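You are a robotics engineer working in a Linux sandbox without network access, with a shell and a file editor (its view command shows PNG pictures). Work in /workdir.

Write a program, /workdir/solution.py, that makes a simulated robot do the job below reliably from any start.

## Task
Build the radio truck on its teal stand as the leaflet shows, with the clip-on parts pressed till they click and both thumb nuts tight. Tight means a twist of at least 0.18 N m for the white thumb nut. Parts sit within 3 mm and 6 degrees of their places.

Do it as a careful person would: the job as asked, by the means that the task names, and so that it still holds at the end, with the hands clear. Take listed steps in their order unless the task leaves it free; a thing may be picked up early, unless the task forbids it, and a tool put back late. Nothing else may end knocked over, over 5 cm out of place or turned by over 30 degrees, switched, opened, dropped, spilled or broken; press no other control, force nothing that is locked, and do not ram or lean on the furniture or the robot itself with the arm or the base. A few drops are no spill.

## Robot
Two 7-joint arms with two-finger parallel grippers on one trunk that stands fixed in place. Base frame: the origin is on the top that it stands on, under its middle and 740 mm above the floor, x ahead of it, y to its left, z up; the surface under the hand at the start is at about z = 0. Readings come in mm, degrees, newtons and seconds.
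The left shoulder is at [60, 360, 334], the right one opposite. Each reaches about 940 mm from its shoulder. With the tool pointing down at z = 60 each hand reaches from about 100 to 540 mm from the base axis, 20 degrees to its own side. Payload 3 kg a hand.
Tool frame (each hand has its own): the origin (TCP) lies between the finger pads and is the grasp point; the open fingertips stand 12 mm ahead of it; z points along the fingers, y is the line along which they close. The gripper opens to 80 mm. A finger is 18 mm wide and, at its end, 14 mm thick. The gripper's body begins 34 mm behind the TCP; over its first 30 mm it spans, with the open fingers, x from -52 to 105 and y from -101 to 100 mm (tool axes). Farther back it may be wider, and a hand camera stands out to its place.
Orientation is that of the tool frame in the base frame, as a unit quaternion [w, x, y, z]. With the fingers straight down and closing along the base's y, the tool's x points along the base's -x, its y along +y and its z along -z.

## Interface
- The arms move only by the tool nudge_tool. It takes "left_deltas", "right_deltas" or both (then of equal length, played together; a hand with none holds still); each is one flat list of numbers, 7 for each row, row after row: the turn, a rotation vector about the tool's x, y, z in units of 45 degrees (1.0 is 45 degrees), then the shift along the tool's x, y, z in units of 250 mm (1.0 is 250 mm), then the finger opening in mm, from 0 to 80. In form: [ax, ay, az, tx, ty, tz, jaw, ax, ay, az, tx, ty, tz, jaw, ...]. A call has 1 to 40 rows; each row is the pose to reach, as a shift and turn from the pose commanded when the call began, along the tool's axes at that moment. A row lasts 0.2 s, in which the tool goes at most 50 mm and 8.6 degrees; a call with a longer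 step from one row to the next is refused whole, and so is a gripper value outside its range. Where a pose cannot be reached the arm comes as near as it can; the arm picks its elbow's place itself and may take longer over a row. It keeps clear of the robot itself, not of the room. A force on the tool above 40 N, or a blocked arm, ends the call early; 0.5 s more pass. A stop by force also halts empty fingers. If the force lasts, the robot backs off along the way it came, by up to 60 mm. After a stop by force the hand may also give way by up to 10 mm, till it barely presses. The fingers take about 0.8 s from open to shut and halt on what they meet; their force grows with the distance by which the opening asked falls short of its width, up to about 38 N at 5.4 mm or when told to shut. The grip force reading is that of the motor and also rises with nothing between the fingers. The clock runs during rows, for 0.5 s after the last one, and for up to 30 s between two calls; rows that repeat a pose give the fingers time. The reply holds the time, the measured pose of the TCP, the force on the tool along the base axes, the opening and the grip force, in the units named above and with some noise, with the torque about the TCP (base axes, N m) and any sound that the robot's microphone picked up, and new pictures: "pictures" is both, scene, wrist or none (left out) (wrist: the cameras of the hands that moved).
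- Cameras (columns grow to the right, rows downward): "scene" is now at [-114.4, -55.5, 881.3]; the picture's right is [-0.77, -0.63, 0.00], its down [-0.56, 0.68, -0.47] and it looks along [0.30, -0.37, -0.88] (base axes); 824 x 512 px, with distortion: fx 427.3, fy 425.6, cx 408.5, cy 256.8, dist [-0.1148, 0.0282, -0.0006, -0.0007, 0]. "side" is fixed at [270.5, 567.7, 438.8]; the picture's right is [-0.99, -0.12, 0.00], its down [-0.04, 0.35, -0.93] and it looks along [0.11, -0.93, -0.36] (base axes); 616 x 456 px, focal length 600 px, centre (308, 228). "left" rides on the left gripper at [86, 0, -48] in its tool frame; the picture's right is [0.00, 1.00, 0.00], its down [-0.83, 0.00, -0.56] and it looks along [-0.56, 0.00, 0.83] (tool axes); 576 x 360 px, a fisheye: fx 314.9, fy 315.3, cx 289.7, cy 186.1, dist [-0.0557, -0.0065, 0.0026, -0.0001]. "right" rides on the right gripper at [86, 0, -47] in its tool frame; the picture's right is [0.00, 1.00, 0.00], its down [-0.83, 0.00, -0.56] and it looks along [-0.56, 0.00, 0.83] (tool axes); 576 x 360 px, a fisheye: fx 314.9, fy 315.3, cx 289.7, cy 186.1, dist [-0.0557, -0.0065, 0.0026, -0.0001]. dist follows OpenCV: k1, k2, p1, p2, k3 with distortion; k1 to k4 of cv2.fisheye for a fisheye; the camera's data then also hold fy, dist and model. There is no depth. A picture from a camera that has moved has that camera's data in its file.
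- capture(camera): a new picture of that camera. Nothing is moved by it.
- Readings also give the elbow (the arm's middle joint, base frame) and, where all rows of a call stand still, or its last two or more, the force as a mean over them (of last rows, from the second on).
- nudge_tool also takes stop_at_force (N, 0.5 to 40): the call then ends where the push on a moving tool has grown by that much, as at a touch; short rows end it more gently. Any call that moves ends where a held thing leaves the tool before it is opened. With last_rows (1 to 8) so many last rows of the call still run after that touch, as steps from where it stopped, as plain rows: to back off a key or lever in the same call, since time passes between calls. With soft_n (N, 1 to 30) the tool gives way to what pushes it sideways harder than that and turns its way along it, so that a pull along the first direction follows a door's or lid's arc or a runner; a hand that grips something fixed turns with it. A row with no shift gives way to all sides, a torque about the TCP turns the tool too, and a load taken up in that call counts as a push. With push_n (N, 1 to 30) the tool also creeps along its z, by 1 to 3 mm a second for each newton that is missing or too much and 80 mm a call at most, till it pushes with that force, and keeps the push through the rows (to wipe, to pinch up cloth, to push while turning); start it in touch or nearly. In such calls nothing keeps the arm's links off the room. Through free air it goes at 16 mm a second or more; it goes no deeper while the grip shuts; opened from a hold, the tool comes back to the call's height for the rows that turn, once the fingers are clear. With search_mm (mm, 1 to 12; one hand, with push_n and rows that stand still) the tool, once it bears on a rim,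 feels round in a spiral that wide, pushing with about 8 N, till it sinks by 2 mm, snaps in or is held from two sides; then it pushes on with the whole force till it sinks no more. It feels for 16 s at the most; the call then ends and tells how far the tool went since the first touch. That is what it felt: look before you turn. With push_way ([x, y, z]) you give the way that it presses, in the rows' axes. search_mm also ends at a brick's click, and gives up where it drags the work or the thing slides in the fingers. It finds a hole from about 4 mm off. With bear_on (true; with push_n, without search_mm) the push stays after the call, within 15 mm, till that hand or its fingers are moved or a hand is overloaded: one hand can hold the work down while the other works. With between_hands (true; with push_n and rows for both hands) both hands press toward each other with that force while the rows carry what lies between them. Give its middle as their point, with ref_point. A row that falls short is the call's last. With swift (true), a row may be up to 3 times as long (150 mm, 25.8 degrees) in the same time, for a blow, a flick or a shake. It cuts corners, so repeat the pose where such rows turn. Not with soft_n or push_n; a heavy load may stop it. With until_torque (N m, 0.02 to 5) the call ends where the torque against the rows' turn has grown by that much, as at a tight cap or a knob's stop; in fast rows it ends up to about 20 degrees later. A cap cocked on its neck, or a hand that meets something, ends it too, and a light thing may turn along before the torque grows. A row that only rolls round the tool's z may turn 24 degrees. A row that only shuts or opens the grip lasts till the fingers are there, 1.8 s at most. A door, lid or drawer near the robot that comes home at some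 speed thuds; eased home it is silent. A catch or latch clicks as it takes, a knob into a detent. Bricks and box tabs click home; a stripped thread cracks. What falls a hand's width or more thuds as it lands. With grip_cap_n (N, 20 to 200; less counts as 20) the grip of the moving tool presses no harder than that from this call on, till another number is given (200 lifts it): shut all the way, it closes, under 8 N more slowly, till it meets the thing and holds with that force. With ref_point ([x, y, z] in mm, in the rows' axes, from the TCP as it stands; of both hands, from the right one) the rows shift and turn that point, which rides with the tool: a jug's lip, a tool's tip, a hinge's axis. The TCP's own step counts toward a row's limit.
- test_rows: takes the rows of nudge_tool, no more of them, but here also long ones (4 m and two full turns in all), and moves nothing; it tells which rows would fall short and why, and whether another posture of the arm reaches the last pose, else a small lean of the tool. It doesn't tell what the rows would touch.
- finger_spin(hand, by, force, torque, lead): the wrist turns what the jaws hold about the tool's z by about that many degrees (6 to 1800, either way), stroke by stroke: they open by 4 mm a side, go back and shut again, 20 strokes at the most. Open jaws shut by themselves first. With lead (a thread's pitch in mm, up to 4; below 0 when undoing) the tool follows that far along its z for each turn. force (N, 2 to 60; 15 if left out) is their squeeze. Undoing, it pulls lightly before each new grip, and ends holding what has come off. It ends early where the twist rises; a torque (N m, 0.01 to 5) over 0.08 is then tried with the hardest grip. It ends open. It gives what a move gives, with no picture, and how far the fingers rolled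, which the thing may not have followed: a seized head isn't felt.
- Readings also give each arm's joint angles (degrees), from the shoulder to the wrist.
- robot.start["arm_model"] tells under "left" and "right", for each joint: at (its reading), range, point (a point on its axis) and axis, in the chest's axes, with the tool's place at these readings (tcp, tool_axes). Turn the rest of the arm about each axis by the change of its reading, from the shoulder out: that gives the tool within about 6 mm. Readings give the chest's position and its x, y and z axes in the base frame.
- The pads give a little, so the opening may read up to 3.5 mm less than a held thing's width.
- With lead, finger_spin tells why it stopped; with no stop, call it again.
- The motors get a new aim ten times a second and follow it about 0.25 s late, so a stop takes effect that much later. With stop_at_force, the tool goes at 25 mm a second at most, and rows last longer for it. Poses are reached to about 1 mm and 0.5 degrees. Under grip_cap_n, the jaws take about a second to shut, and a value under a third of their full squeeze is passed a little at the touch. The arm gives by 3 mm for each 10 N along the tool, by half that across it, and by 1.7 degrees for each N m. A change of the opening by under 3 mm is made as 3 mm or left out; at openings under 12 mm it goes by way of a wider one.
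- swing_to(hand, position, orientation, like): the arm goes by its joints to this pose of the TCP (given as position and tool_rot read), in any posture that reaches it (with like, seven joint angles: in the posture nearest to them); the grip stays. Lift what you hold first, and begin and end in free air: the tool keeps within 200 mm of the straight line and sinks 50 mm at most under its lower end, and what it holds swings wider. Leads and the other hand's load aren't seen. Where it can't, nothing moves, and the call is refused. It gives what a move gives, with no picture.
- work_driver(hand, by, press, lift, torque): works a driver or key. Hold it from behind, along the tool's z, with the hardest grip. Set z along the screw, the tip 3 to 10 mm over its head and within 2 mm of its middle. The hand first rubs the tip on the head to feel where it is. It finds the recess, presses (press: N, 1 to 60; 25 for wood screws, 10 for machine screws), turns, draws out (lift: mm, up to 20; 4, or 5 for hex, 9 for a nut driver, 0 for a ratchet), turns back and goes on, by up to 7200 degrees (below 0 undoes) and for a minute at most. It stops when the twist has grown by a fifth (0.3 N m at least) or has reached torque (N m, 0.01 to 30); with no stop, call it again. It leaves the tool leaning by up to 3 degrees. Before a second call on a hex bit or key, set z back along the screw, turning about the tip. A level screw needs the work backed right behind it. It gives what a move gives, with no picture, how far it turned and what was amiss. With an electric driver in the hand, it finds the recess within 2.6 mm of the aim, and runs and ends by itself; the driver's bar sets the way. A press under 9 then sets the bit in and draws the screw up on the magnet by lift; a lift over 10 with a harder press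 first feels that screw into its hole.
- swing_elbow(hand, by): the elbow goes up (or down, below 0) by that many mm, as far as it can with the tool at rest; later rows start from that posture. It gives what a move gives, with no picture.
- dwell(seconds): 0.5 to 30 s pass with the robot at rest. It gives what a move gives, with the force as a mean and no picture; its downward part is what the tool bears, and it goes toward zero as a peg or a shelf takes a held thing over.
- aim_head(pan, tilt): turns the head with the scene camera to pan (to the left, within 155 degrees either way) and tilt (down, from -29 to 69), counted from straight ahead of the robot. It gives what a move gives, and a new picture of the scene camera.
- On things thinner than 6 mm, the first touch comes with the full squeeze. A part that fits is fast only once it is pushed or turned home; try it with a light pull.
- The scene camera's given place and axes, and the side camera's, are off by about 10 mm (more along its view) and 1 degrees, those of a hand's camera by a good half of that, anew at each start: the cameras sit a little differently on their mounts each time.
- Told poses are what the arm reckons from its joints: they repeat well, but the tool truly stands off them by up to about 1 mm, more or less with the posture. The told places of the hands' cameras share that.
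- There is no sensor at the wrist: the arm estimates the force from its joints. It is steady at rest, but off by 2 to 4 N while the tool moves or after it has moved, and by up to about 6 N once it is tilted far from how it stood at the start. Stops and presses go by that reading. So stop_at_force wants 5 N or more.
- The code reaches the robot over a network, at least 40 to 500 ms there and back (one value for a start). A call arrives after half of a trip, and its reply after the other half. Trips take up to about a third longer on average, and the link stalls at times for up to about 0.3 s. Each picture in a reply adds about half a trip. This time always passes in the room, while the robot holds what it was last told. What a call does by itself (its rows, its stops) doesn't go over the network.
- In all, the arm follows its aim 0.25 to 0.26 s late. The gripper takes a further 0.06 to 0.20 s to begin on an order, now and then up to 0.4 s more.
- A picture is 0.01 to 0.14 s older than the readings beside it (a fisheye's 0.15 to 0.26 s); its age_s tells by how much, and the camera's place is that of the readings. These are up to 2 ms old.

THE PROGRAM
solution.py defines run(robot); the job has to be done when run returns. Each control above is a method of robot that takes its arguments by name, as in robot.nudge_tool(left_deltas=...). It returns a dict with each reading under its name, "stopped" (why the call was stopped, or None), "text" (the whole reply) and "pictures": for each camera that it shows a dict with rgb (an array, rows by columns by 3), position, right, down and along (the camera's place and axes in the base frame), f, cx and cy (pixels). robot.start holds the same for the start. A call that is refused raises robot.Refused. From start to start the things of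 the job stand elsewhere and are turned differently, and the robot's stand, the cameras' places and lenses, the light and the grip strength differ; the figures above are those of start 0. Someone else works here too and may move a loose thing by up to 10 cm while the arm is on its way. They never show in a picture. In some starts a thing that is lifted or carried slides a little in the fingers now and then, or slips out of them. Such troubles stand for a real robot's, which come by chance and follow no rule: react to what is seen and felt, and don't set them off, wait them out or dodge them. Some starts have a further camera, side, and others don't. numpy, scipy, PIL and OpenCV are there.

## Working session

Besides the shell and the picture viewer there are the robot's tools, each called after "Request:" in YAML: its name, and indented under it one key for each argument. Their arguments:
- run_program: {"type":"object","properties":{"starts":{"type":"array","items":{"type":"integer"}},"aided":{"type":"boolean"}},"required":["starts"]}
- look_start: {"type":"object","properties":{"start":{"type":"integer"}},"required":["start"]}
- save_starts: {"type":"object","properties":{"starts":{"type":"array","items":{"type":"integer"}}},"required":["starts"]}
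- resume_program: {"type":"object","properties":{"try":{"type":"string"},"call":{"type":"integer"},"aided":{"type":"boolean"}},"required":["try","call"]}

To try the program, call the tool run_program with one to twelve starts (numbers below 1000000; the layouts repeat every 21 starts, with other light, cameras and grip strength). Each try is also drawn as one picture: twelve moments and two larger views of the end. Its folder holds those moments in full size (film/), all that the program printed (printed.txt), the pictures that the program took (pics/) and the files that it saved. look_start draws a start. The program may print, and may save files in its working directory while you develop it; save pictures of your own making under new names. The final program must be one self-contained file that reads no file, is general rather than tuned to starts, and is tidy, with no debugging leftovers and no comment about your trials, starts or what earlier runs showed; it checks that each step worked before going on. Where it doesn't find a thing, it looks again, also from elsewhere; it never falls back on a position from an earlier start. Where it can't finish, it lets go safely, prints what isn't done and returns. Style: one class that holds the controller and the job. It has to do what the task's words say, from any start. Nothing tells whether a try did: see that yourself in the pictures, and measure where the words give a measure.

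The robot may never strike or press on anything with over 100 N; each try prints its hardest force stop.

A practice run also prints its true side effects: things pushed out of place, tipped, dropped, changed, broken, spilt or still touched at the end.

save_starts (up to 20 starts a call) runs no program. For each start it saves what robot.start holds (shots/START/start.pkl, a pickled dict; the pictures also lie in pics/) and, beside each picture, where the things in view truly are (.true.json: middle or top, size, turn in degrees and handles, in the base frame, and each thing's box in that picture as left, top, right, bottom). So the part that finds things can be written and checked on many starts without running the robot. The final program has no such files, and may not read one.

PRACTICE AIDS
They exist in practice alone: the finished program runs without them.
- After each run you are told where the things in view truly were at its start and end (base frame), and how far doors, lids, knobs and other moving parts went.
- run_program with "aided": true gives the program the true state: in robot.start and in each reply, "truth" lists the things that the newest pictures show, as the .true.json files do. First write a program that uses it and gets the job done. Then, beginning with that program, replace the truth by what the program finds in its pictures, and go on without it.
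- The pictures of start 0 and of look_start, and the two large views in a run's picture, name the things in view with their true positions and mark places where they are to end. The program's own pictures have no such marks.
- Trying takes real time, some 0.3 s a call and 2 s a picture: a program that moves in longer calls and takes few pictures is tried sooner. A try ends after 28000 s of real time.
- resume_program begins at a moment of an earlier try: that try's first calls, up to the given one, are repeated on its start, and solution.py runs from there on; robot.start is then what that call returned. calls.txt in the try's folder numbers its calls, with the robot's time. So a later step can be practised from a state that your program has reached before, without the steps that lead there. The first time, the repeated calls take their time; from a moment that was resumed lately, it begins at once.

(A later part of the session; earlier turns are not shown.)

```bash
cd /workdir; cat src/35_detect.py; cat src/50_robot.py
```

```text
# ---------------------------------------------------------------- finding parts on the table

CELL = 1.5
LEVELS = np.array([0, 4, 8, 12, 16, 21, 27, 33, 41, 49, 55])
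BINS, RIM = 12, 90
# Logarithms of red over green, blue over green and brightness over the table's, then how far each may stray.
PAINTS = {"black": (0.02, 0, -1.0, 0.12, 0.15, 0.45), "grey": (0, 0.04, -0.45, 0.1, 0.1, 0.35),
          "metal": (0, 0.02, 0, 0.1, 0.1, 0.5), "white": (0.04, -0.05, 0.3, 0.1, 0.1, 0.35),
          "red": (1.0, -0.08, -0.25, 0.45, 0.25, 0.7), "green": (-0.6, -0.45, -0.35, 0.35, 0.3, 0.7),
          "blue": (-0.3, 0.45, -0.35, 0.25, 0.3, 0.7), "yellow": (0.23, -1.0, -0.3, 0.17, 0.6, 0.8),
          "orange": (0.6, -0.65, -0.4, 0.3, 0.45, 0.7), "amber": (0.5, -1.0, -0.2, 0.25, 0.55, 0.7),
          "brass": (0.17, -0.35, -0.3, 0.14, 0.3, 0.6), "teal": (-0.7, 0, -0.2, 0.45, 0.15, 0.7)}
GLINT = BINS + len(PAINTS)
# Large and plainly coloured parts are found first, so that small grey ones are not mistaken for bits of them.
FINDING_ORDER = ("body", "chassis", "cab", "geared axle", "plain axle", "spare wheel", "roll bar", "battery", "receiver",
                 "seat", "nut", "aerial", "beacon", "bumper", "bull bar", "motor", "exhaust")
UNSTEADY = ("roll bar", "bull bar", "exhaust")
# Parts that look much the same standing and lying.
STUBBY = ("beacon",)


def hues(colours):
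    red, green, blue = np.moveaxis(colours, -1, 0)
    return np.log(np.stack([red / green, blue / green, (red + green + blue) / 3], -1))


def likeness(features, paints):
    return 1 / (1 + (((features - paints[..., :3]) / paints[..., 3:]) ** 2).sum(-1) ** 2)


def in_sight(view, points, others):
    """The indices of the points that the picture shows past the fingers and the (shape, frame) pairs."""
    shown = np.flatnonzero(in_picture(view, project(view, points)))
    for blocker in [*view.blockers, *others]:
        shown = shown[~hidden(*blocker, points[shown], view.frame[:3, 3])]
    return shown


def hues_at(view, points):
    return hues((sample(smoothed(view.image), project(view, points)) + 2) / view.grey)


def mark_support(views, shape, frame, others):
    """Whether the pictures show the shape's marks (up to 1), their places without them (down to -1), or neither (0)."""
    if shape.key:
        return support(views, shape.key, frame, others)[0]
    values = []
    for view in views:
        for *patches, difference in shape.marks:
            patches = [apply(frame, points) for points in patches]
            patches = [points[in_sight(view, points, [(shape, frame), *others])] for points in patches]
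            if min(map(len, patches)) > 3:
                on, beside = (hues_at(view, points).mean(0) for points in patches)
                values.append(np.clip((on - beside) @ difference / np.square(difference).sum() - 1, -1, 1))
    return sum(values) / (len(values) + 2)


def right_way(views, shape, frame, others, up=(0, 0, 1)):
    """Of the frame and its look-alike, the one that the marks speak for; in doubt, the one that has this side up."""
    return max((frame, frame @ shape.look_alike),
               key=lambda each: mark_support(views, shape, each, others) + 0.15 * each[2, :3] @ up + 0.02 * (each is frame))


def key_of(shape):
    """The shape with only those edges that its look-alike does not have."""
    own = cKDTree(apply(shape.look_alike, shape.edges)).query(shape.edges)[0] > 1.5
    return Record(**{**vars(shape), **{name: getattr(shape, name)[own] for name in ("edges", "tangents", "left", "right", "sharp")}})


def paint_support(views, shape, frame, others=()):
    """How well the pictures show each of the shape's paints where it should be, set off from what is round it (0 to 1)."""
    spots, marks = apply(frame, shape.spots), []
    ring = spins("z", 24)[:, :3, 0] * (shape.radius + 4)
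    for view in views:
        shown = in_sight(view, spots, [(shape, frame), *others])
        if len(shown):
            inside, outside = hues_at(view, spots[shown]), hues_at(view, apply(frame, shape.middle) + ring @ view.frame[:3, :3].T)
            paints = np.array(list(PAINTS.values()))[shape.paints[shown]] * [1, 1, 1, 1.2, 1.2, 2]
            contrast = norm(inside - np.clip(inside, *np.percentile(outside, (30, 70), 0)), axis=1) / 0.1 - 0.2
            distinct = np.clip(np.maximum(contrast, norm(inside, axis=1) / 0.4 - 1), 0, 1)
            marks += zip(shape.paints[shown], likeness(inside, paints) * distinct)
    paints, values = np.reshape(marks, (-1, 2)).T
    counts = np.bincount(paints.astype(int))
    weights = np.minimum(counts, 8) / np.maximum(counts, 1)
    return float(weights[paints.astype(int)] @ values / max(1, weights @ counts))


def merit_of(views, shape, frame, others):
    return support(views, shape, frame, others)[0] + 0.5 * paint_support(views, shape, frame, others)


def make_map(views, low, high, screens=()):
    """Stacks the views into colours and level edges of the space over a patch of the table, as far as no screen hides it."""
    grid = np.mgrid[low[0]:high[0]:CELL, low[1]:high[1]:CELL].transpose(1, 2, 0)
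    sums = np.zeros((len(LEVELS),) + grid.shape[:2] + (6,), np.float32)
    for view in views:
        eye = view.frame[:3, 3]
        coarse = np.dstack([grid[::4, ::4], np.full(grid[::4, ::4].shape[:2], 10)])
        distance, pixels = norm(coarse - eye, axis=2), project(view, coarse)
        weight = in_picture(view, pixels, 8) * np.clip(3 * eye[2] / distance - 1.6, 0, 1) * (250 / np.maximum(distance, 200))
        for shape, frame in [*view.blockers, *screens]:
            weight[weight > 0] *= ~hidden(shape, frame, coarse[weight > 0], eye)
        weight = cv2.blur(cv2.erode(weight.astype(np.float32), np.ones((3, 3))), (3, 3))
        if weight.sum() < 10:
            continue
        left, top, width, height = cv2.boundingRect((weight > 0).astype(np.uint8))
        inner = np.s_[top:top + height, left:left + width]
        fine = np.mgrid[0:4 * height - 3, 0:4 * width - 3][::-1].transpose(1, 2, 0) / 4
        weight = sample(weight[inner], fine)[..., None]
        for level, height in enumerate(LEVELS):
            pixels = sample(project(view, coarse[inner] + [0, 0, height - 10]).astype(np.float32), fine)
            image = sample(smoothed(view.image), pixels) * (100 / view.grey)
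            layer = np.dstack([image, edge_field(image), np.ones_like(weight)]) * weight * in_picture(view, pixels)[..., None]
            sums[level, 4 * top:4 * top + len(fine), 4 * left:4 * left + fine.shape[1]] += layer
    colours, edges, seen = sums[..., :3], sums[..., 3:5], sums[2, ..., 5]
    for layer in sums:
        layer[..., :3] = (layer[..., :3] + 1) / (layer[..., 5:] + 0.01) + 2
        layer[..., 3:5] /= layer[..., 5:] + 0.3
    ground = cv2.resize(colours[0].mean(2), None, fx=0.25, fy=0.25, interpolation=cv2.INTER_AREA)
    ground = cv2.medianBlur(np.clip(ground, 0, 255).astype(np.uint8), 7)
    ground = cv2.blur(cv2.morphologyEx(ground, cv2.MORPH_CLOSE, np.ones((13, 13))), (5, 5))
    colours /= cv2.resize(ground, grid.shape[1::-1])[..., None] + np.float32(1)
    return Record(low=np.array(low[:2], float), grid=grid, colours=colours, edges=edges, seen=seen)


def evidence(chart):
    """Per level, how well each cell bears out an edge of each direction and each paint (0 to 100), with a rim round it."""
    angles = 2 * np.pi * np.arange(BINS) / BINS
    stack = np.zeros((len(LEVELS), GLINT + 1) + tuple(np.add(chart.seen.shape, 2 * RIM)), np.int8)
    for layers, colours, edges in zip(stack[..., RIM:-RIM, RIM:-RIM], chart.colours, chart.edges):
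        edges = cv2.GaussianBlur(edges, (0, 0), 0.7)
        for layer, angle in zip(layers, angles):
            layer[:] = 100 * (edges[..., 1] * np.sin(angle) - edges[..., 0] * np.cos(angle))
        features = hues(colours)
        for layer, paint in zip(layers[BINS:], PAINTS.values()):
            layer[:] = 100 * likeness(features, np.float32(paint))
        ridge = features[..., 2] - cv2.GaussianBlur(features[..., 2], (0, 0), 4)
        layers[GLINT] = np.clip(np.minimum(ridge, features[..., 2] + 0.02) * 8, -1, 1.2) * layers[BINS + list(PAINTS).index("metal")]
        layers[BINS + list(PAINTS).index("metal")] *= abs(features[..., 2]) > 0.09
    return stack


def offsets(stack, points, layers):
    """Places in the flattened stack of points given from the chart's corner."""
    cells = (points[:, :2] / CELL).round().astype(int) + RIM
    return np.array([abs(points[:, 2:] - LEVELS).argmin(1), layers, *cells.T]).T @ stack.strides


def scan(stack, cells, template, turns):
    """For each cell, a template's best score over the given turns, and that turn."""
    scores, flat = [], stack.ravel()
    for angle in turns:
        frame = turn("z", angle)
        bins = ((template.angles + angle) * BINS / 180).round().astype(int) % BINS
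        edges, spots = offsets(stack, apply(frame, template.edges), bins), offsets(stack, apply(frame, template.spots), template.paints)
        edges, spots = (np.array([flat[start:].take(cells) for start in starts]).mean(0, np.float32) for starts in (edges, spots))
        scores.append(edges + 0.4 * spots)
    return np.max(scores, 0) / 100, np.array(turns)[np.argmax(scores, 0)]


def proposals(chart, stack, busy, shape, templates, count):
    """The best scoring frames of a shape by each of the templates, among the busy cells of the chart."""
    paint, size = BINS + np.bincount(shape.paints).argmax(), int(shape.radius / CELL / 1.5) | 1
    share = cv2.blur(stack[1:8, paint, RIM:-RIM, RIM:-RIM].max(0).astype(np.float32), (size, size))
    busy = busy & (cv2.dilate(share, np.ones((size, size))) > (-1 if shape.gleam else 15))
    cells, places, found = np.argwhere(busy) @ stack.strides[2:], chart.grid[busy], []
    for template in templates if len(cells) else ():
        scores, turns = scan(stack, cells, template, template.turns)
        for _ in range(count):
            best = scores.argmax()
            found.append((scores[best], shift(*places[best]) @ turn("z", turns[best]) @ template.pose))
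            scores[norm(places - places[best], axis=1) < 7] = -1
    return sorted(found, key=lambda each: -each[0])


def footprint(chart, shape, frame, margin):
    mask = np.zeros(chart.seen.shape, np.uint8)
    cells = ((apply(frame, shape.skin)[:, :2] - chart.low) / CELL).round().astype(int)
    mask[tuple(cells[((cells >= 0) & (cells < mask.shape)).all(1)].T)] = 1
    return cv2.distanceTransform(1 - mask, cv2.DIST_L2, 3) <= margin / CELL


def overlap(shape, frame, others):
    """The largest share of a shape that lies well inside one of the others."""
    points = apply(frame, shape.skin[::3])
    return max([(depths(other, apply(inv(place), points)).min(1) < -1.5).mean() for other, place in others
                if norm(apply(place, other.middle) - apply(frame, shape.middle)) < other.radius + shape.radius] + [0])


def settle(views, shape, frame, others):
    """Fits a resting shape to the pictures; where it leans on one of the others, it may be raised and tilted."""
    middle = shift(*apply(frame, shape.middle))
    members = [(shape, inv(middle) @ frame)]
    flat = shift(z=-apply(frame, shape.corners)[:, 2].min()) @ frame
    leans = overlap(shape, shift(z=-2) @ flat, others) > 0 or abs(flat[2, 3] - frame[2, 3]) > 2
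    spread = (3, 3, 3, 5, 5, 4) if leans else (3, 3, 0.5, 0.4, 0.4, 4)
    return fit(views, members, middle, spread, others) @ members[0][1]


def pin_down(views, shape, frame, others, span, loyalty=0):
    """The best fit of a resting shape near the frame, either way round; turning it round costs the loyalty."""
    middle = shift(*apply(frame, shape.middle))
    others = [(other, place) for other, place in others
              if norm(apply(place, other.middle) - middle[:3, 3]) < other.radius + shape.radius + 70]
    upright = shape.symmetries[:, :3, :3] @ frame[2, :3] @ frame[2, :3] > 0.98
    step = min(6, 150 / shape.radius)
    turns = [(0,)] if upright.sum() > 2 else [(angle - step, angle, angle + step) for angle in (0, 180)[:3 - upright.sum()]]
    options = [frame] + [search(views, shape, frame, span, np.outer(each, (0, 0, 1)), others) for each in turns]
    options = [settle(views, shape, option, others) for option in options]
    return max(options, key=lambda option: merit_of(views, shape, option, others) - loyalty * apart(option, frame)[1] / 180)


def best_pose(views, shape, frame, others):
    """Of all the ways in which a shape could rest on this spot of the table, the one that fits the pictures best."""
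    spot = shift(*apply(frame, shape.middle)[:2])
    options = [search(views, shape, spot @ each.pose, 4.5, np.outer(each.turns, (0, 0, 1)), others) for each in shape.templates]
    options = [settle(views, shape, option, others) for option in options]
    return right_way(views, shape, max(options, key=lambda option: merit_of(views, shape, option, others)), others)


def find_near(views, shape, seat, others):
    """The frame of a part that should be on its seat but may be askew, and the merit of that fit."""
    turns = np.mgrid[-2:3, -2:3, -1:2].reshape(3, -1).T * min(12, 400 / shape.radius) @ seat[:3, :3].T
    options = [seat] + [search(views[-1:], shape, seat, 9, each, others) for each in (turns, [(0, 0, 180)])]
    options = [fit(views, [(shape, np.eye(4))], option, (2, 2, 2, 2, 2, 3), others) for option in options]
    merits = [merit_of(views, shape, option, others) + 0.08 * (option is options[0]) for option in options]
    return options[np.argmax(merits)], max(merits)


def find_toppled(views, shape, seat, others):
    """The frame of a part that may have toppled forward or backward from its seat, and the merit of that fit."""
    options = []
    for angle in np.r_[-90:-29:15, 30:91:15]:
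        frame = seat @ turn("y", angle)
        frame = shift(z=seat[2, 3] - apply(frame, shape.corners)[:, 2].min()) @ frame
        frame = search(views, shape, frame, 15, np.outer((-16, -8, 0, 8, 16), (0, 0, 1)), others)
        options.append(fit(views, [(shape, np.eye(4))], frame, (3, 3, 3, 5, 5, 5), others))
    merits = [(merit_of(views, shape, option, others) - 0.1) * (support(views, shape, option, others)[1] > 300) for option in options]
    return options[np.argmax(merits)], max(merits)


def find_parts(chart, views, kit, kinds, others, allowed, tumbled, doubt):
    """Yields (kind, frame) for those of the kinds that the chart shows, given the (shape, frame) pairs known.

    Unless they may have tumbled, parts that stand firmly are only sought the right way up.
    doubt gives for a kind and a frame what is to be taken off its merit."""
    stack, others = evidence(chart), list(others)
    strength = cv2.dilate(cv2.blur(norm(chart.edges[1:7], axis=3).max(0), (5, 5)), np.ones((17, 17)))
    busy = allowed & (chart.seen > 0.1) & ((strength > 0.18) | (norm(hues(chart.colours[3]), axis=2) > 0.3))
    busy[1::2], busy[:, 1::2] = False, False
    for shape, frame in others:
        if shape is not kit["stand"]:
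< truncated lines 255-496 >
...l(len(radii), 7)], centre=np.vstack([balls.centre, centres]),
                           radius=np.r_[balls.radius, radii])
        fixed = ball_centres(other.chain, other.balls, self.joints(other) if neighbour is None else neighbour)[0]
        outer, inner, far = balls.link >= 2, balls.link <= 2, balls.link >= 5
        high = outer & ((balls.link < 6) | (balls.radius > 45)) if low else outer
        tree = cKDTree(np.vstack([apply(frame, shape.skin[::5]) for shape, frame in self.things()] + [[0, 0, -1000]]))

        def measure(joints):
            centres = ball_centres(arm.chain, balls, joints)
            flat, size = centres.reshape(-1, 3), centres.shape[:2]
            room = np.minimum(depths(self.easel, flat).min(1), flat[:, 1] - self.wall).reshape(size) - balls.radius
            parts = tree.query(centres[:, high], distance_upper_bound=90)[0]
            ground = np.minimum(parts - 8, centres[:, high, 2] - (20 if low else FLOOR)) - balls.radius[high]
            body = np.minimum((cdist(flat, fixed) - other.balls.radius - 10).min(1).reshape(size),
                              depths(self.mounts, flat).min(1).reshape(size) + np.where(high, 0, 30))
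            own = norm(centres[:, far, None] - centres[:, None, inner], axis=3) - balls.radius[inner]
            return (np.minimum(room[:, high].min(1), ground.min(1)),
                    np.minimum((body - balls.radius)[:, outer].min(1), (own.min(2) - balls.radius[far]).min(1)))

        return measure

    def route(self, arm, goal, measure):
        """Postures that lead from the present one to the goal along clear straight lines, or None."""
        start, limits = self.joints(arm), arm.chain.limits
        ends = np.array([start, goal])
        slack, wanted = np.minimum(*measure(ends)) - 3, 18 if arm.load else 10

        def clear(one, other):
            shares = np.linspace(0, 1, int(abs((other - one) * EFFORT).max() / 2) + 3)[:, None]
            line = one + shares * (other - one)
            away = abs((line[:, None] - ends) * EFFORT).max(2)
            return (np.minimum(*measure(line)) > np.minimum((slack + 0.6 * away).min(1), wanted)).all()

        if clear(start, goal):
            return [goal]
        shares = self.dice.dirichlet([0.5, 0.5, 0.25], 240)
        spread = self.dice.normal(size=(240, 7)) * self.dice.uniform(2, 22, (240, 1)) / np.sqrt(EFFORT)
        nodes = np.clip(shares @ [start, goal, PARK] + spread, limits[:, 0] + 8, limits[:, 1] - 8)
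        nodes = np.vstack([ends, nodes[np.minimum(*measure(nodes)) > wanted + 10]])
        costs, checked = cdist(nodes * EFFORT, nodes * EFFORT) + 8, set()
        costs[0, 1] = 0
        for _ in range(400):
            before = dijkstra(costs, indices=0, return_predecessors=True)[1]
            if before[1] < 0:
                break
            path = [1]
            while path[0]:
                path.insert(0, before[path[0]])
            for leg in zip(path, path[1:]):
                if leg not in checked and not clear(*nodes[list(leg)]):
                    costs[leg] = 0
                    break
                checked.add(leg)
            else:
                return list(nodes[path[1:]])
        return None

    def hop(self, arm, posture, roomy):
        """Goes to a near posture: by the joints where there is room, else by rows along the same way."""
        start, goal = self.joints(arm), tool_of(arm.chain, posture)[0]
        orientation = np.roll(Rotation.from_matrix(goal[:3, :3]).as_quat(), 1).tolist()
        if roomy:
            reply = self.call("swing_to", hand=arm.name, position=goal[:3, 3].tolist(), orientation=orientation, like=posture.tolist())
            if reply["stopped"] != "refused":
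                arm.aim = self.tool(arm) if reply["stopped"] else goal
                return self.arrived(arm, goal)
        frames = tool_of(arm.chain, start + np.linspace(0, 1, 300)[:, None] * (posture - start))
        frames[0] = arm.aim
        sizes = np.cumsum([max(np.divide(apart(*pair), (30, 6))) for pair in zip(frames, frames[1:])])
        chosen = list(frames[1:][np.diff(sizes.astype(int), prepend=0) > 0]) + [goal]
        for first in range(0, len(chosen), 20):
            self.play([(arm, chosen[first:first + 20])])
            if arm.aim is not chosen[first:first + 20][-1]:
                break
        return self.arrived(arm, goal)

    def retreat(self, arm):
        """Lifts the hand back to the height from which it came down."""
        for most, pace in ((13, 6), (400, 40)):
            climb = min(most, arm.top - arm.aim[2, 3])
            if climb > 2:
                self.glide(arm, shift(*climb * arm.slant, climb) @ arm.aim, pace)

    def travel(self, arm, posture):
        """Takes the arm, with what it holds, to the posture clear of everything. Tells whether it got there."""
        self.retreat(arm)
        arm.top, arm.slant = 0, np.zeros(2)
        measure = self.gauge(arm, arm.load and (arm.load.shape, inv(arm.load.grip)))
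        for _ in range(3):
            way = self.route(arm, posture, measure)
            if way is None:
                return False
            stops = []
            for one, other in zip([self.joints(arm)] + way, way):
                count = int(abs((other - one) * EFFORT).max() / 48) + 1
                stops += [one + (other - one) * (index + 1) / count for index in range(count)]
            for stop in stops:
                line = np.linspace(self.joints(arm), stop, 8)
                if not self.hop(arm, stop, measure(line)[1].min() > 35) or abs(self.joints(arm) - stop).max() > 25:
                    break
            else:
                return True
        return apart(self.tool(arm), tool_of(arm.chain, posture)[0])[0] < 3

    def hover(self, arm, way):
        """Brings the arm, with the other one out of its way, to where a planned way down begins."""
        self.park(self.other(arm))
        return self.hover_beside(arm, way)

    def hover_beside(self, arm, way):
        if not self.travel(arm, way.hover):
            return self.shun(arm, way)
        arm.top, arm.slant = arm.aim[2, 3], way.slant
        return True

    def shun(self, arm, way):
        """Notes that a way down has failed, so that later plans prefer another."""
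        self.failures.append((arm, way.goal))
        return False

    def park(self, arm):
        return abs(self.joints(arm) - PARK).max() < 5 or self.travel(arm, PARK)

    def postures(self, arm, goals, measure, styles=STYLES):
        """For each goal and style a posture, and what it costs (inf if it does not reach the goal freely)."""
        goals = np.reshape(goals, (-1, 4, 4))
        seeds = seed_postures(arm.chain, goals, styles)
        joints, miss = solve(arm.chain, np.repeat(goals, len(styles), 0), seeds, seeds, margin=5)
        room, robot = measure(joints)
        edge = np.minimum(joints - arm.chain.limits[:, 0], arm.chain.limits[:, 1] - joints).min(1)
        costs = (abs(joints[:, 2]) / 100 + (joints[:, 4] / 220) ** 2 + np.maximum(0, 1 - edge / 15) + np.maximum(0, 1 - room / 30)
                 + 1.5 * np.maximum(0, 1 - robot / 60))
        costs = np.where((miss < 0.5) & (room > 8) & (robot > 12), costs, np.inf)
        return joints.reshape(len(goals), -1, 7), costs.reshape(len(goals), -1)

    def best_postures(self, arm, goals, styles):
        joints, costs = self.postures(arm, goals, self.gauge(arm), styles)
        return joints[np.arange(len(joints)), costs.argmin(1)], costs.min(1)

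    # ------------------------------------------------------------ looking round

    def viewpoint(self, arm, target, distance, yaw, tilt):
        """The tool frame at which the hand's camera looks at the target."""
        frame = turn("z", yaw) @ DOWN @ turn("y", tilt)
        return shift(*(target - apply(frame @ arm.camera, [0, 0, distance]))) @ frame

    def find_stand(self):
        """Places the stand roughly by the head's camera, and the wall and the leaflet by the stand."""
        picture = self.state["pictures"]["scene"]
        for pan in (0, -40, 40, -20, None):
            blob = teal_blob(picture["rgb"])
            if len(blob) > 400:
                way, eye = head_ray(picture, blob.mean(0)), np.array(picture["position"])
                place = eye + way * (15 - eye[2]) / way[2]
                self.set_stand(shift(*place[:2]) @ turn("z", -90))
                return True
            if pan is not None:
                for arm in self.arms:
                    self.park(arm)
                self.call("aim_head", pan=pan, tilt=60)
                picture = self.state["pictures"]["scene"]
        return False

    def set_stand(self, frame):
        self.stand = Record(kind="stand", shape=self.kit["stand"], frame=frame, state="fitted")
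        self.set_room(min(frame[1, 3] - 490, -505), [(frame[0, 3] + 170, -1500, 1500)], frame[1, 3] + 365)

    def set_room(self, wall, feet, border):
        """Sets the y of the wall, the feet of the leaflets and the y from which on the table belongs to other work."""
        backdrop = backdrop_solids(feet, (self.stand.frame[0, 3] if self.stand else 275) + 425)
        self.wall, self.border, self.easel = wall, border, make_hull(backdrop)
        sides = [box(-900, 1500, wall - 900, wall, 0, 390, ""), box(150, 1500, border, border + 900, 0, 30, "")]
        self.fixtures = make_hull(mount_solids() + barred_solids(104) + backdrop + sides)

    def circle(self, arm, target, distance, count):
        """Postures from which the hand's camera sees the target from different sides; the other arm makes way."""
        self.park(self.other(arm))
        goals = np.array([self.viewpoint(arm, target, distance, yaw, tilt) @ shift(y=self.dice.choice(BOTH) * distance / 4)
                          for yaw in range(0, 360, 30) for tilt in (-5, 12, 30)])
        joints, costs = self.best_postures(arm, goals, STYLES[:3])
        chosen = []
        while len(chosen) < count and np.isfinite(costs).any():
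            novelty = [min([apart(goal, goals[i])[1] for i in chosen] + [120]) for goal in goals]
            chosen.append(np.argmin(costs - np.array(novelty) / 25))
            costs[chosen[-1]] = np.inf
        return sorted(joints[chosen], key=lambda posture: posture[6])

    def by_reach(self, point):
        """The arms, the one that gets to the point more easily first."""
        return sorted(self.arms, key=lambda arm: strain(norm(point[:2] - arm.chain.points[0, :2])))

    def look_closely(self, part):
        """Pictures of the part from near by and from several sides."""
        target, views = apply(part.frame, part.shape.middle), []
        for distance in (max(175, 235 - target[2]), 270):
            for arm in self.by_reach(target):
                for posture in self.circle(arm, target, distance, 4) if len(views) < 3 else ():
                    arm.jaw = 80.0
                    if self.travel(arm, posture):
                        views.append(self.look(arm))
        return views

    def calibrate(self, arm):
        """Finds how the hand's camera sits, and where the stand is, from pictures of the stand taken from all round."""
        views, shape = [], self.stand.shape
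        for distance in (235, 275, 315):
            for posture in self.circle(arm, self.stand.frame[:3, 3] + [0, 0, 15], distance, 6):
                self.set_jaw(arm, (80, 50, 20)[len(views) % 3])
                if self.travel(arm, posture):
                    views += [view for view in [self.look(arm)] if len(teal_blob(view.rgb)) > 1500]
            if len(views) >= 4:
                arm.correction, frame = find_mount(views, shape)
                self.note("mount", arm.name, untwist(arm.correction), frame[:3, 3], support(views, shape, frame))
                if support(views, shape, frame)[0] > 0.3:
                    self.other(arm).offset = (self.stand.frame - frame)[:3, 3] * [1, 1, 0] * self.other(arm).calibrated
                    self.set_stand(frame)
                    arm.calibrated = True
                    return views
        return []

    def survey(self, arm, cells, wanted, distance):
        """Takes the pictures that best give each cell of the table its wanted number of views, and counts them off."""
        low, high = cells.min(0), cells.max(0)
        targets = [np.r_[self.dice.uniform(low[:2], high[:2]), 0] for _ in range(70)]
        goals = np.array([self.viewpoint(arm, target, distance, yaw + self.dice.uniform(-30, 30), self.dice.uniform(8, 36))
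                          for target in targets for yaw in (0, 90, 180, 270)])
        self.park(self.other(arm))
        joints, costs = self.best_postures(arm, goals, STYLES[:1])
        goals, joints = goals[costs < 1.2], joints[costs < 1.2]
        view, shares = make_view(self.robot.start["pictures"][arm.name], np.eye(4)), []
        for goal in goals:
            view.frame = goal @ arm.camera
            eye, pixels = view.frame[:3, 3], project(view, cells)
            shown = in_picture(view, pixels, 25) & (pixels[:, 1] < 290) & ~hidden(self.screens, np.eye(4), cells, eye)
            shares.append(shown * np.clip(4.2 - 3 * norm(cells - eye, axis=1) / distance, 0, 1))
        shares, chosen, views = np.reshape(shares, (len(goals), len(cells))), [], []
        while len(goals) and len(chosen) < 14:
            gains = np.minimum(shares, np.maximum(wanted, 0)).sum(1)
            if gains.max() < max(1, 0.012 * len(cells)):
                break
            chosen.append(gains.argmax())
            wanted -= shares[chosen[-1]]
            shares[norm((goals @ arm.camera - goals[chosen[-1]] @ arm.camera)[:, :3, 3], axis=1) < 0.22 * distance] = 0
        while chosen:
            index = min(chosen, key=lambda i: norm((joints[i] - self.joints(arm)) * EFFORT))
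            chosen.remove(index)
            if self.travel(arm, joints[index]):
                views.append(self.look(arm))
        return views

    def table_cells(self, low, high):
        cells = np.mgrid[low[0]:high[0]:30, low[1]:high[1]:30, 5:6].reshape(3, -1).T.astype(float)
        free = (depths(self.screens, cells).min(1) > 15) & (depths(self.easel, cells).min(1) > -90)
        return cells[free & (cells[:, 0] > -20) & (cells[:, 1] > self.wall - 70)]

    def look_round(self):
        """Calibrates both hands' cameras and takes pictures of the whole work area."""
        views = []
        for arm in self.arms:
            views += self.calibrate(arm)
            x, y = self.stand.frame[:2, 3]
            if arm is self.arms[0]:
                cells = self.table_cells((-10, y - 560), (x + 300, y + 430))
                wanted = np.full(len(cells), 2.6)
                near = norm(cells[:, :2] - arm.chain.points[0, :2], axis=1) < 820
                share = wanted * near
                views += self.survey(arm, cells, share, 340)
                wanted = share + wanted * ~near
            else:
                views += self.survey(arm, cells, wanted, 340)
        return views
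```

```bash
cd /workdir; cat src/75_seat.py; cat src/80_job.py
```

```text
    # ------------------------------------------------------------ pressing

    def plan_touch(self, arm, place, frames, neighbour=PARK, shunned=None):
        """How the arm best brings its shut fingers down to one of the tool frames, given in the place's frame; or None.

        If a point is shunned, the hand leaves room round it for the other one."""
        frames = place @ frames
        relief = make_relief(self.things(), self.fixtures, frames[:, :2, 3])
        costs = room_costs(relief, shift(z=3) @ frames, 0, TOUCHING)[0]
        if shunned is not None:
            points = PALM @ frames[:, :3, :3].transpose(0, 2, 1) + frames[:, None, :3, 3]
            wrists = frames[:, :3, 3] - 207 * frames[:, :3, 2]
            costs += (np.maximum(0, 90 - norm(points[..., :2] - shunned[:2], axis=2).min(1))
                      + np.maximum(0, 175 - norm(wrists[:, :2] - shunned[:2], axis=1)) / 3) / 30
        plan = self.approach(arm, frames, costs, neighbour=neighbour)
        if plan:
            plan.arm, plan.frame, plan.opening = arm, inv(place) @ plan.goal, 0
        return plan

    def far_post(self, part):
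        return -90 * np.sign(part.seat[0, 3]), 0, 65.2

    def plan_steadying(self, part, arm, posture):
        """How the other hand holds the far end of the chassis down while the arm stands in this posture."""
        return self.plan_touch(self.other(arm), part.carrier.frame, touch_frames(self.far_post(part), 3), posture)

    def reach_down(self, plan, goal):
        """Brings the hovering hand's fingertips just over the spot that they are to press."""
        self.set_jaw(plan.arm, plan.opening)
        return (self.glide(plan.arm, shift(z=12) @ goal) and self.glide(plan.arm, shift(z=2) @ goal, rest=2, stop_at_force=12)
                or self.shun(plan.arm, plan))

    def steady(self, part, arm):
        """Rests the other hand on the far post if pressing the part would tip the chassis.

        Gives the (arm, frame) pairs that are to push along with the arm, or None if the other hand can't get there."""
        if part.kind not in OUTBOARD:
            return []
        plan = self.plan_steadying(part, arm, self.joints(arm))
        self.note("steady", plan and plan.cost)
        goal = plan and shift(*plan.arm.offset) @ plan.goal
        return [(plan.arm, goal)] if plan and self.hover_beside(plan.arm, plan) and self.reach_down(plan, goal) else None

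    def push(self, hands, level):
        """Pushes each (arm, frame) down in stages till a click, and eases off. Tells whether the first sank to the level.

        It follows a part that settles, but pushes no harder on one that stays above the level or that gives way."""
        clicks, (presser, start) = self.clicks(), hands[0]
        for first, last, rows in ((2, 8, 3), (10, 17, 4), (19, 23, 3), (25, 29, 3)):
            forces = np.r_[np.linspace(first, last, rows), last, last]
            reply = self.play([(arm, [shift(*give(goal, force)) @ goal for force in forces]) for arm, goal in hands], stop_at_force=32)
            self.note("pushed", *[x for arm, goal in hands for x in (self.tool(arm)[:3, 3] - goal[:3, 3], self.force(arm)[2])])
            height, borne = self.tool(presser)[2, 3], max(self.state[arm.name + "_contact_force"][2] for arm, _ in hands)
            firm = start[2, 3] - height < 2.2 + last / 12
            if reply["stopped"] or self.clicks() > clicks or borne > 27 or not firm or (height > level and last > 8):
                break
            hands[0] = presser, shift(z=min(0, height + 0.4 - start[2, 3])) @ start
        self.play([(arm, list(between(arm.aim, shift(z=0.5) @ goal, (0.3, 0.6, 1, 1)))) for arm, goal in hands])
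        return firm and height < level

    def peck(self, arm, goal, helpers):
        """Lifts the held part off the studs and winds it lightly down toward the goal. Gives how far above that it bears."""
        shares = np.r_[np.arange(1, 15) / 14, 1, 1]
        heights = np.r_[7, 7, 7, 7, 4.7 - 4.5 * shares]
        circles = np.r_[np.zeros(4), 0.8 * (1 - shares ** 2) * np.exp(16j * shares)]
        frames = [shift(step.real, step.imag, height) @ goal for step, height in zip(circles, heights)]
        frames[:2] = [shift(z=goal[2, 3] + 7 - arm.aim[2, 3]) @ arm.aim] * 2
        along = [(helper, [shift(z=0.35 * (min(height, 5) - 3)) @ rest for height in heights]) for helper, rest in helpers]
        self.play([(arm, frames)] + along, stop_at_force=22)
        return self.tool(arm)[2, 3] - goal[2, 3]

    def feel_for_studs(self, arm, seat, helpers, top):
        """Pecks round the seat with the held part till it sinks well below the top height at which it has borne.

        Gives the tool's frame there, and whether it sank."""
        part, clicks, deepest = arm.load, self.clicks(), (np.inf, None)
        goals = [shift(*place) @ seat @ turn("z", angle) @ part.grip for place in peck_places() for angle in TWISTS.get(part.kind, (0,))]
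        while goals:
            goal = goals.pop(0)
            height = self.peck(arm, goal, helpers)
            top, deepest = max(top, height), min(deepest, (height, goal), key=lambda pair: pair[0])
            if height < top - 1.4 or self.clicks() > clicks:
                break
            if deepest[0] < top - 1.4:
                goals, deepest = [deepest[1]] + goals, (np.inf, None)
        self.note("pecks", "at", untwist(inv(seat) @ self.tool(arm) @ inv(part.grip))[[0, 1, 5]])
        return shift(*self.tool(arm)[:3, 3] - goal[:3, 3]) @ goal, height < top - 1.4

    def clip(self, part, arm, seat, again):
        """Sets the held part on its studs and presses it on. Tells whether it may be let go; None if it can't be pressed at all.

        The first time, the expected height of the studs is trusted; again, only what is felt."""
        clicks, helpers, sunk = self.clicks(), self.steady(part, arm), None
        if helpers is not None or part.kind not in TOPPLING:
            rest, sunk = self.feel_for_studs(arm, seat, helpers or [], -np.inf if again else STUD)
            if helpers is not None and self.clicks() == clicks:
                firm = self.push([(arm, rest)] + helpers, np.inf if sunk else (seat @ part.grip)[2, 3] + 1.6)
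                sunk = firm and (sunk or part.kind not in UNSTEADY)
        self.park(self.other(arm))
        return self.clicks() > clicks or (sunk and part.kind not in TOPPLING and (again or part.kind not in UNSTEADY))

    def plan_thumbing(self, part):
        plans = []
        for arm in self.arms:
            post = apply(part.carrier.frame, self.far_post(part)) if part.kind in OUTBOARD else None
            plan = self.plan_touch(arm, part.frame, touch_frames(*PRESSES[part.kind]), shunned=post)
            if plan and post is not None:
                helper = self.plan_steadying(part, arm, plan.posture)
                plan.cost += helper.cost if helper else np.inf
            plans += [plan] if plan and np.isfinite(plan.cost) else []
        return min(plans, key=lambda plan: plan.cost, default=None)

    def thumb(self, part):
        """Presses a part that rests on its seat home with the fingertips; if it does not click, it is to be taken off again."""
        plan, clicks = self.plan_thumbing(part), self.clicks()
        if plan and self.hover(plan.arm, plan):
            self.note("thumb", part.kind, plan.arm.name, plan.cost, untwist(plan.frame @ inv(DOWN)))
            seat = self.sight(part, plan.arm, [self.look(plan.arm)])
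            if seat is None:
                return
            goal = seat @ plan.frame
            helpers = self.steady(part, plan.arm) if self.reach_down(plan, goal) else None
            if helpers is not None:
                self.push([(plan.arm, goal)] + helpers, goal[2, 3] + 2.5)
            self.park(self.other(plan.arm))
            self.retreat(plan.arm)
        part.home = self.clicks() > clicks
        if not part.home:
            part.state = "loose"

    # ------------------------------------------------------------ seating parts

    def preview(self, part, plan):
        """Pictures of the seat taken with the empty hand from where it will bring the part, which would hide it."""
        arm, views = plan.arm, []
        if part.kind in HIDING and self.hover(arm, plan.place):
            arm.jaw = plan.width + 2 * plan.slack
            for height in (60, 30, 15):
                self.glide(arm, shift(z=height + ENTRIES.get(part.kind, 4)) @ plan.place.goal)
                views.append(self.look(arm))
        return views

    def align(self, arm, heights, views):
        """Brings the held part down over its seat in stages, looking at both. Gives the seat as it was seen, or None."""
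        part = arm.load
        for stage, height in enumerate(heights):
            views += [self.check_grip(arm)] if stage else []
            seat, options = self.sight(part, arm, views), {"stop_at_force": 10} if height < 20 else {}
            if seat is None or not self.glide(arm, shift(z=height) @ seat @ part.grip, rest=2, **options):
                return None
        return seat

    def sink(self, arm, goal, force=6):
        """Lets the held part gently down to the goal. Gives how far from that it came to rest."""
        self.glide(arm, goal, pace=3, rest=2, stop_at_force=force)
        self.note("sink", self.tool(arm)[:3, 3] - goal[:3, 3], self.force(arm))
        return self.tool(arm)[:3, 3] - goal[:3, 3]

    def lower(self, arm, seat, height):
        """Lets the held part down to this height over its seat, circling where it catches. Tells whether it got there."""
        part, held = arm.load, seat @ arm.load.grip
        for entry, radii in [(ENTRIES[part.kind], (1.5, 2.8, 0))] + [(LEDGE, (1, 1.7, 0))] * (part.kind == "body"):
            level = max(height, entry - 5)
            for radius in radii:
                x, y, caught = self.sink(arm, shift(z=level) @ held)
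                held = shift(*0.7 * np.clip((x, y), -2, 2)) @ held
                allowed = 2.6 if level < 3 and part.kind != "battery" else 1.5
                if caught < allowed and not (level > 3 and self.tipped(part, seat, self.look(arm))):
                    break
                if not radius:
                    return False
                rim = shift(z=max(entry, level + caught) - 1.3)
                self.play([(arm, [rim @ step @ held for step in spiral(radius)])], stop_at_force=15)
        return level == height or any(self.sink(arm, shift(z=height) @ held, force)[2] < most for force, most in ((6, 1.5), (9, 3.5)))

    def tighten(self, arm, part, seat):
        """Spins the nut, which is between the fingers on its thread, down till it is tight."""
        arm.load, part.frame, part.state, turns = None, self.seat_frame(part), "fitted", 0
        rise = arm.aim[2, 3] - (seat @ part.grip)[2, 3]
        for torque in (0.25, 0.25, 0.25, 0.25, 0.2):
            if turns or norm(part.grip[:2, 3]) > 1.5:
                self.set_jaw(arm, max(arm.jaw, part.width + 8))
                centre = apply(seat, [0, 0, part.grip[2, 3] + max(0, rise - turns * PITCH)])
                self.glide(arm, shift(*centre - arm.aim[:3, 3]) @ arm.aim, rest=2)
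            reply = self.call("finger_spin", hand=arm.name, by=720, force=20, torque=torque, lead=PITCH)
            arm.aim, arm.jaw = self.tool(arm), self.state[arm.name + "_gripper_width"]
            turns += reply.get("fingers rolled", 0) / 360
            self.note("spin", turns, untwist(inv(seat) @ arm.aim)[:3])
            if reply["stopped"]:
                part.home = "twist" in reply["stopped"]
                break
        self.set_jaw(arm, part.width + 14)
        self.retreat(arm)

    def retighten(self, part):
        """Takes hold of a nut that is on its post but not yet tight, and spins it on."""
        plan = self.plan_fitting(part)
        if plan and self.hover(plan.arm, plan.place):
            seat, part.grip = self.sight(part, plan.arm, [self.look(plan.arm)]), inv(part.frame) @ plan.place.goal
            self.set_jaw(plan.arm, plan.width + 14)
            if seat is not None and self.glide(plan.arm, shift(z=1.5) @ seat @ part.grip, rest=2, stop_at_force=10):
                self.tighten(plan.arm, part, seat)
                self.inspect(part, [self.look(plan.arm)])

    def deliver(self, part, plan, views):
        """Carries the held part to its place, seats it, presses or screws it home if it can, and lets go."""
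        arm, entry, clicks = plan.arm, ENTRIES.get(part.kind, 4), self.clicks()
        view = self.carry(plan, part.kind in LONG and part.tries < 6)
        if not view:
            return
        views.append(view)
        part.grip = part.shape.symmetries[plan.place.index] @ part.grip
        for again in (False, True, True):
            seat = self.align(arm, (entry + 25, entry + 7, entry + 3)[2 * again:], views)
            if seat is None:
                break
            if part.kind in CLIPPED:
                seated = self.clip(part, arm, seat, again)
                if seated is None:
                    break
            else:
                seated = self.lower(arm, seat, THREAD if part.kind == "nut" else 2 if part.kind in AXLES else 0)
            if seated:
                if part.kind == "nut":
                    self.tighten(arm, part, seat)
                else:
                    self.let_go(arm, plan.slack, "fitted", self.seat_frame(part))
                    part.home = self.clicks() > clicks
                if not (part.home and part.kind in CLIPPED):
                    self.inspect(part, [self.look(arm)])
                return
            self.glide(arm, shift(z=entry + 7) @ seat @ part.grip, pace=6)
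            views.append(self.check_grip(arm, knocked=True))
        self.shun(arm, plan.place)
        self.put_back(plan)
        part.state = "lost" if part.kind in STUBBY else part.state

    # ------------------------------------------------------------ the job

    def shift_aside(self, part, better_than=np.inf, shunned=None):
        """Moves the part to a better spot, or else one that blocks it, or else drags it. Tells whether anything was tried."""
        plan, action = self.plan_shift(part, shunned), self.move
        if plan is None and better_than == np.inf:
            other = not shunned and self.blocker(part)
            if other and self.shift_aside(other, shunned=part):
                return True
            plan, action = self.plan_drag(part), self.drag
        elif plan and plan.after > better_than:
            return False
        if plan:
            self.note("shift", part.kind, plan.arm.name, plan.cost, *((plan.after, plan.rest[:2, 3]) if action == self.move else ()))
            self.attempt(action, part, plan)
        return bool(plan)

    def ready(self, part):
        """Shifts parts till this one can go straight to its seat, and gives the plan for that, or None."""
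        for _ in range(6):
            if part.state != "loose":
                break
            plan = self.plan_fitting(part)
            if (plan and plan.cost < 2.6) or not self.shift_aside(part, plan.cost - 0.8 if plan else np.inf):
                return plan
        return None

    def clear_site(self):
        """Moves away the parts that the truck would cover or hem in."""
        for part in sorted(self.parts[1:], key=lambda each: each.state == "loose" and -apply(each.frame, each.shape.corners)[:, 2].max()):
            for _ in range(4):
                if part.state != "loose" or self.truck_distance(part) > 110:
                    break
                plan = self.plan_fitting(part) if self.truck_distance(part) > (70 if part.kind == "aerial" else 12) else None
                if plan and plan.cost < 3:
                    break
                before = part.frame
                if not self.shift_aside(part, plan.cost - 0.8 if plan else np.inf) or (plan and apart(before, part.frame)[0] > 30):
                    break

    def choose_twin(self, part):
        """Of two like parts that are still to be fitted, makes the handier one the part."""
        twin = next((each for each in self.parts[part.step + 1:] if each.kind == part.kind), None)
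        if twin and twin.state == part.state == "loose":
            costs = []
            for _ in range(2):
                costs.append(sum(plan.cost if plan else 6 for plan in map(self.plan_fitting, (part, twin))))
                if len(costs) == 1 or costs[1] > costs[0]:
                    part.frame, part.views, twin.frame, twin.views = twin.frame, twin.views, part.frame, part.views

    def attempt(self, action, *arguments):
        """Carries an action out, and then looks for the parts that have slipped or gone missing on the way."""
        known = [part for part in self.parts if part.state != "lost"]
        try:
            action(*arguments)
        except InterruptedError as slip:
            print(slip)
        for part in known:
            if part.state == "lost":
                self.seek(part)

    def advance(self, part):
        """Does what is next for a part that is not yet home."""
        if part.state == "lost":
            return self.seek(part)
        if part.state == "fitted":
            return self.retighten(part) if part.kind == "nut" else self.thumb(part)
        self.choose_twin(part)
        plan = self.ready(part)
        if plan:
            self.note("==", part.kind, plan.arm.name, plan.cost, untwist(plan.hold @ inv(DOWN)).round().astype(int).tolist(),
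                      plan.gap, plan.slack, [int(np.degrees(np.arccos(-way.goal[2, 2]))) for way in (plan.pick, plan.place)])
            views, before = self.preview(part, plan), self.parts[:part.step]
            for each in before if part.kind == "body" and views and self.truck_distance(part) > 0 else ():
                if each.kind in AXLES + ("battery",):
                    self.inspect(each, views)
            if all(each.home for each in before) and self.take(part, plan):
                self.deliver(part, plan, views)
        elif part.state == "loose":
            self.note("no plan", part.kind, part.frame[:3, 3], part.frame[2, :3])
            views = self.look_closely(part)
            self.check_place(part, views)
            self.review(views)

    def assemble(self):
        """Fits the parts in the leaflet's order, till all are home or one has failed too often."""
        for part in iter(lambda: next((each for each in self.parts if not each.home), None), None):
            part.tries += 3 if part.state == "lost" else 1
            if part.tries > 12:
                break
            self.attempt(self.advance, part)
            if self.suspect:
                self.attempt(self.check_truck)
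            for each in self.parts:
                if each.state == "riding" and each.carrier.home:
                    each.state, each.frame = "fitted", self.seat_frame(each)

    def prepare(self):
        """Finds the parts and clears the site. Tells whether there is a stand to build on."""
        if not self.find_stand():
            return False
        self.take_stock()
        for part in self.parts:
            if part.state == "lost":
                self.seek(part)
        self.clear_site()
        return True

    def build(self):
        try:
            if self.prepare():
                self.assemble()
        except Exception as error:
            print(f"The work had to stop: {error!r}")
            self.note("CRASH", __import__("traceback").format_exc()[-1500:])
        self.finish()

    def finish(self):
        """Puts down what is still held, takes the hands clear and says what is not done."""
        for arm in self.arms:
            if arm.load:
                self.attempt(self.put_down, arm)
            self.park(arm)
        missing = [kind for step, (kind, _, _) in enumerate(STEPS) if step >= len(self.parts) or not self.parts[step].home]
        print("Not fitted: " + ", ".join(missing) if missing else "The truck is built.")


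def run(robot):
    TruckBuilder(robot).build()
```

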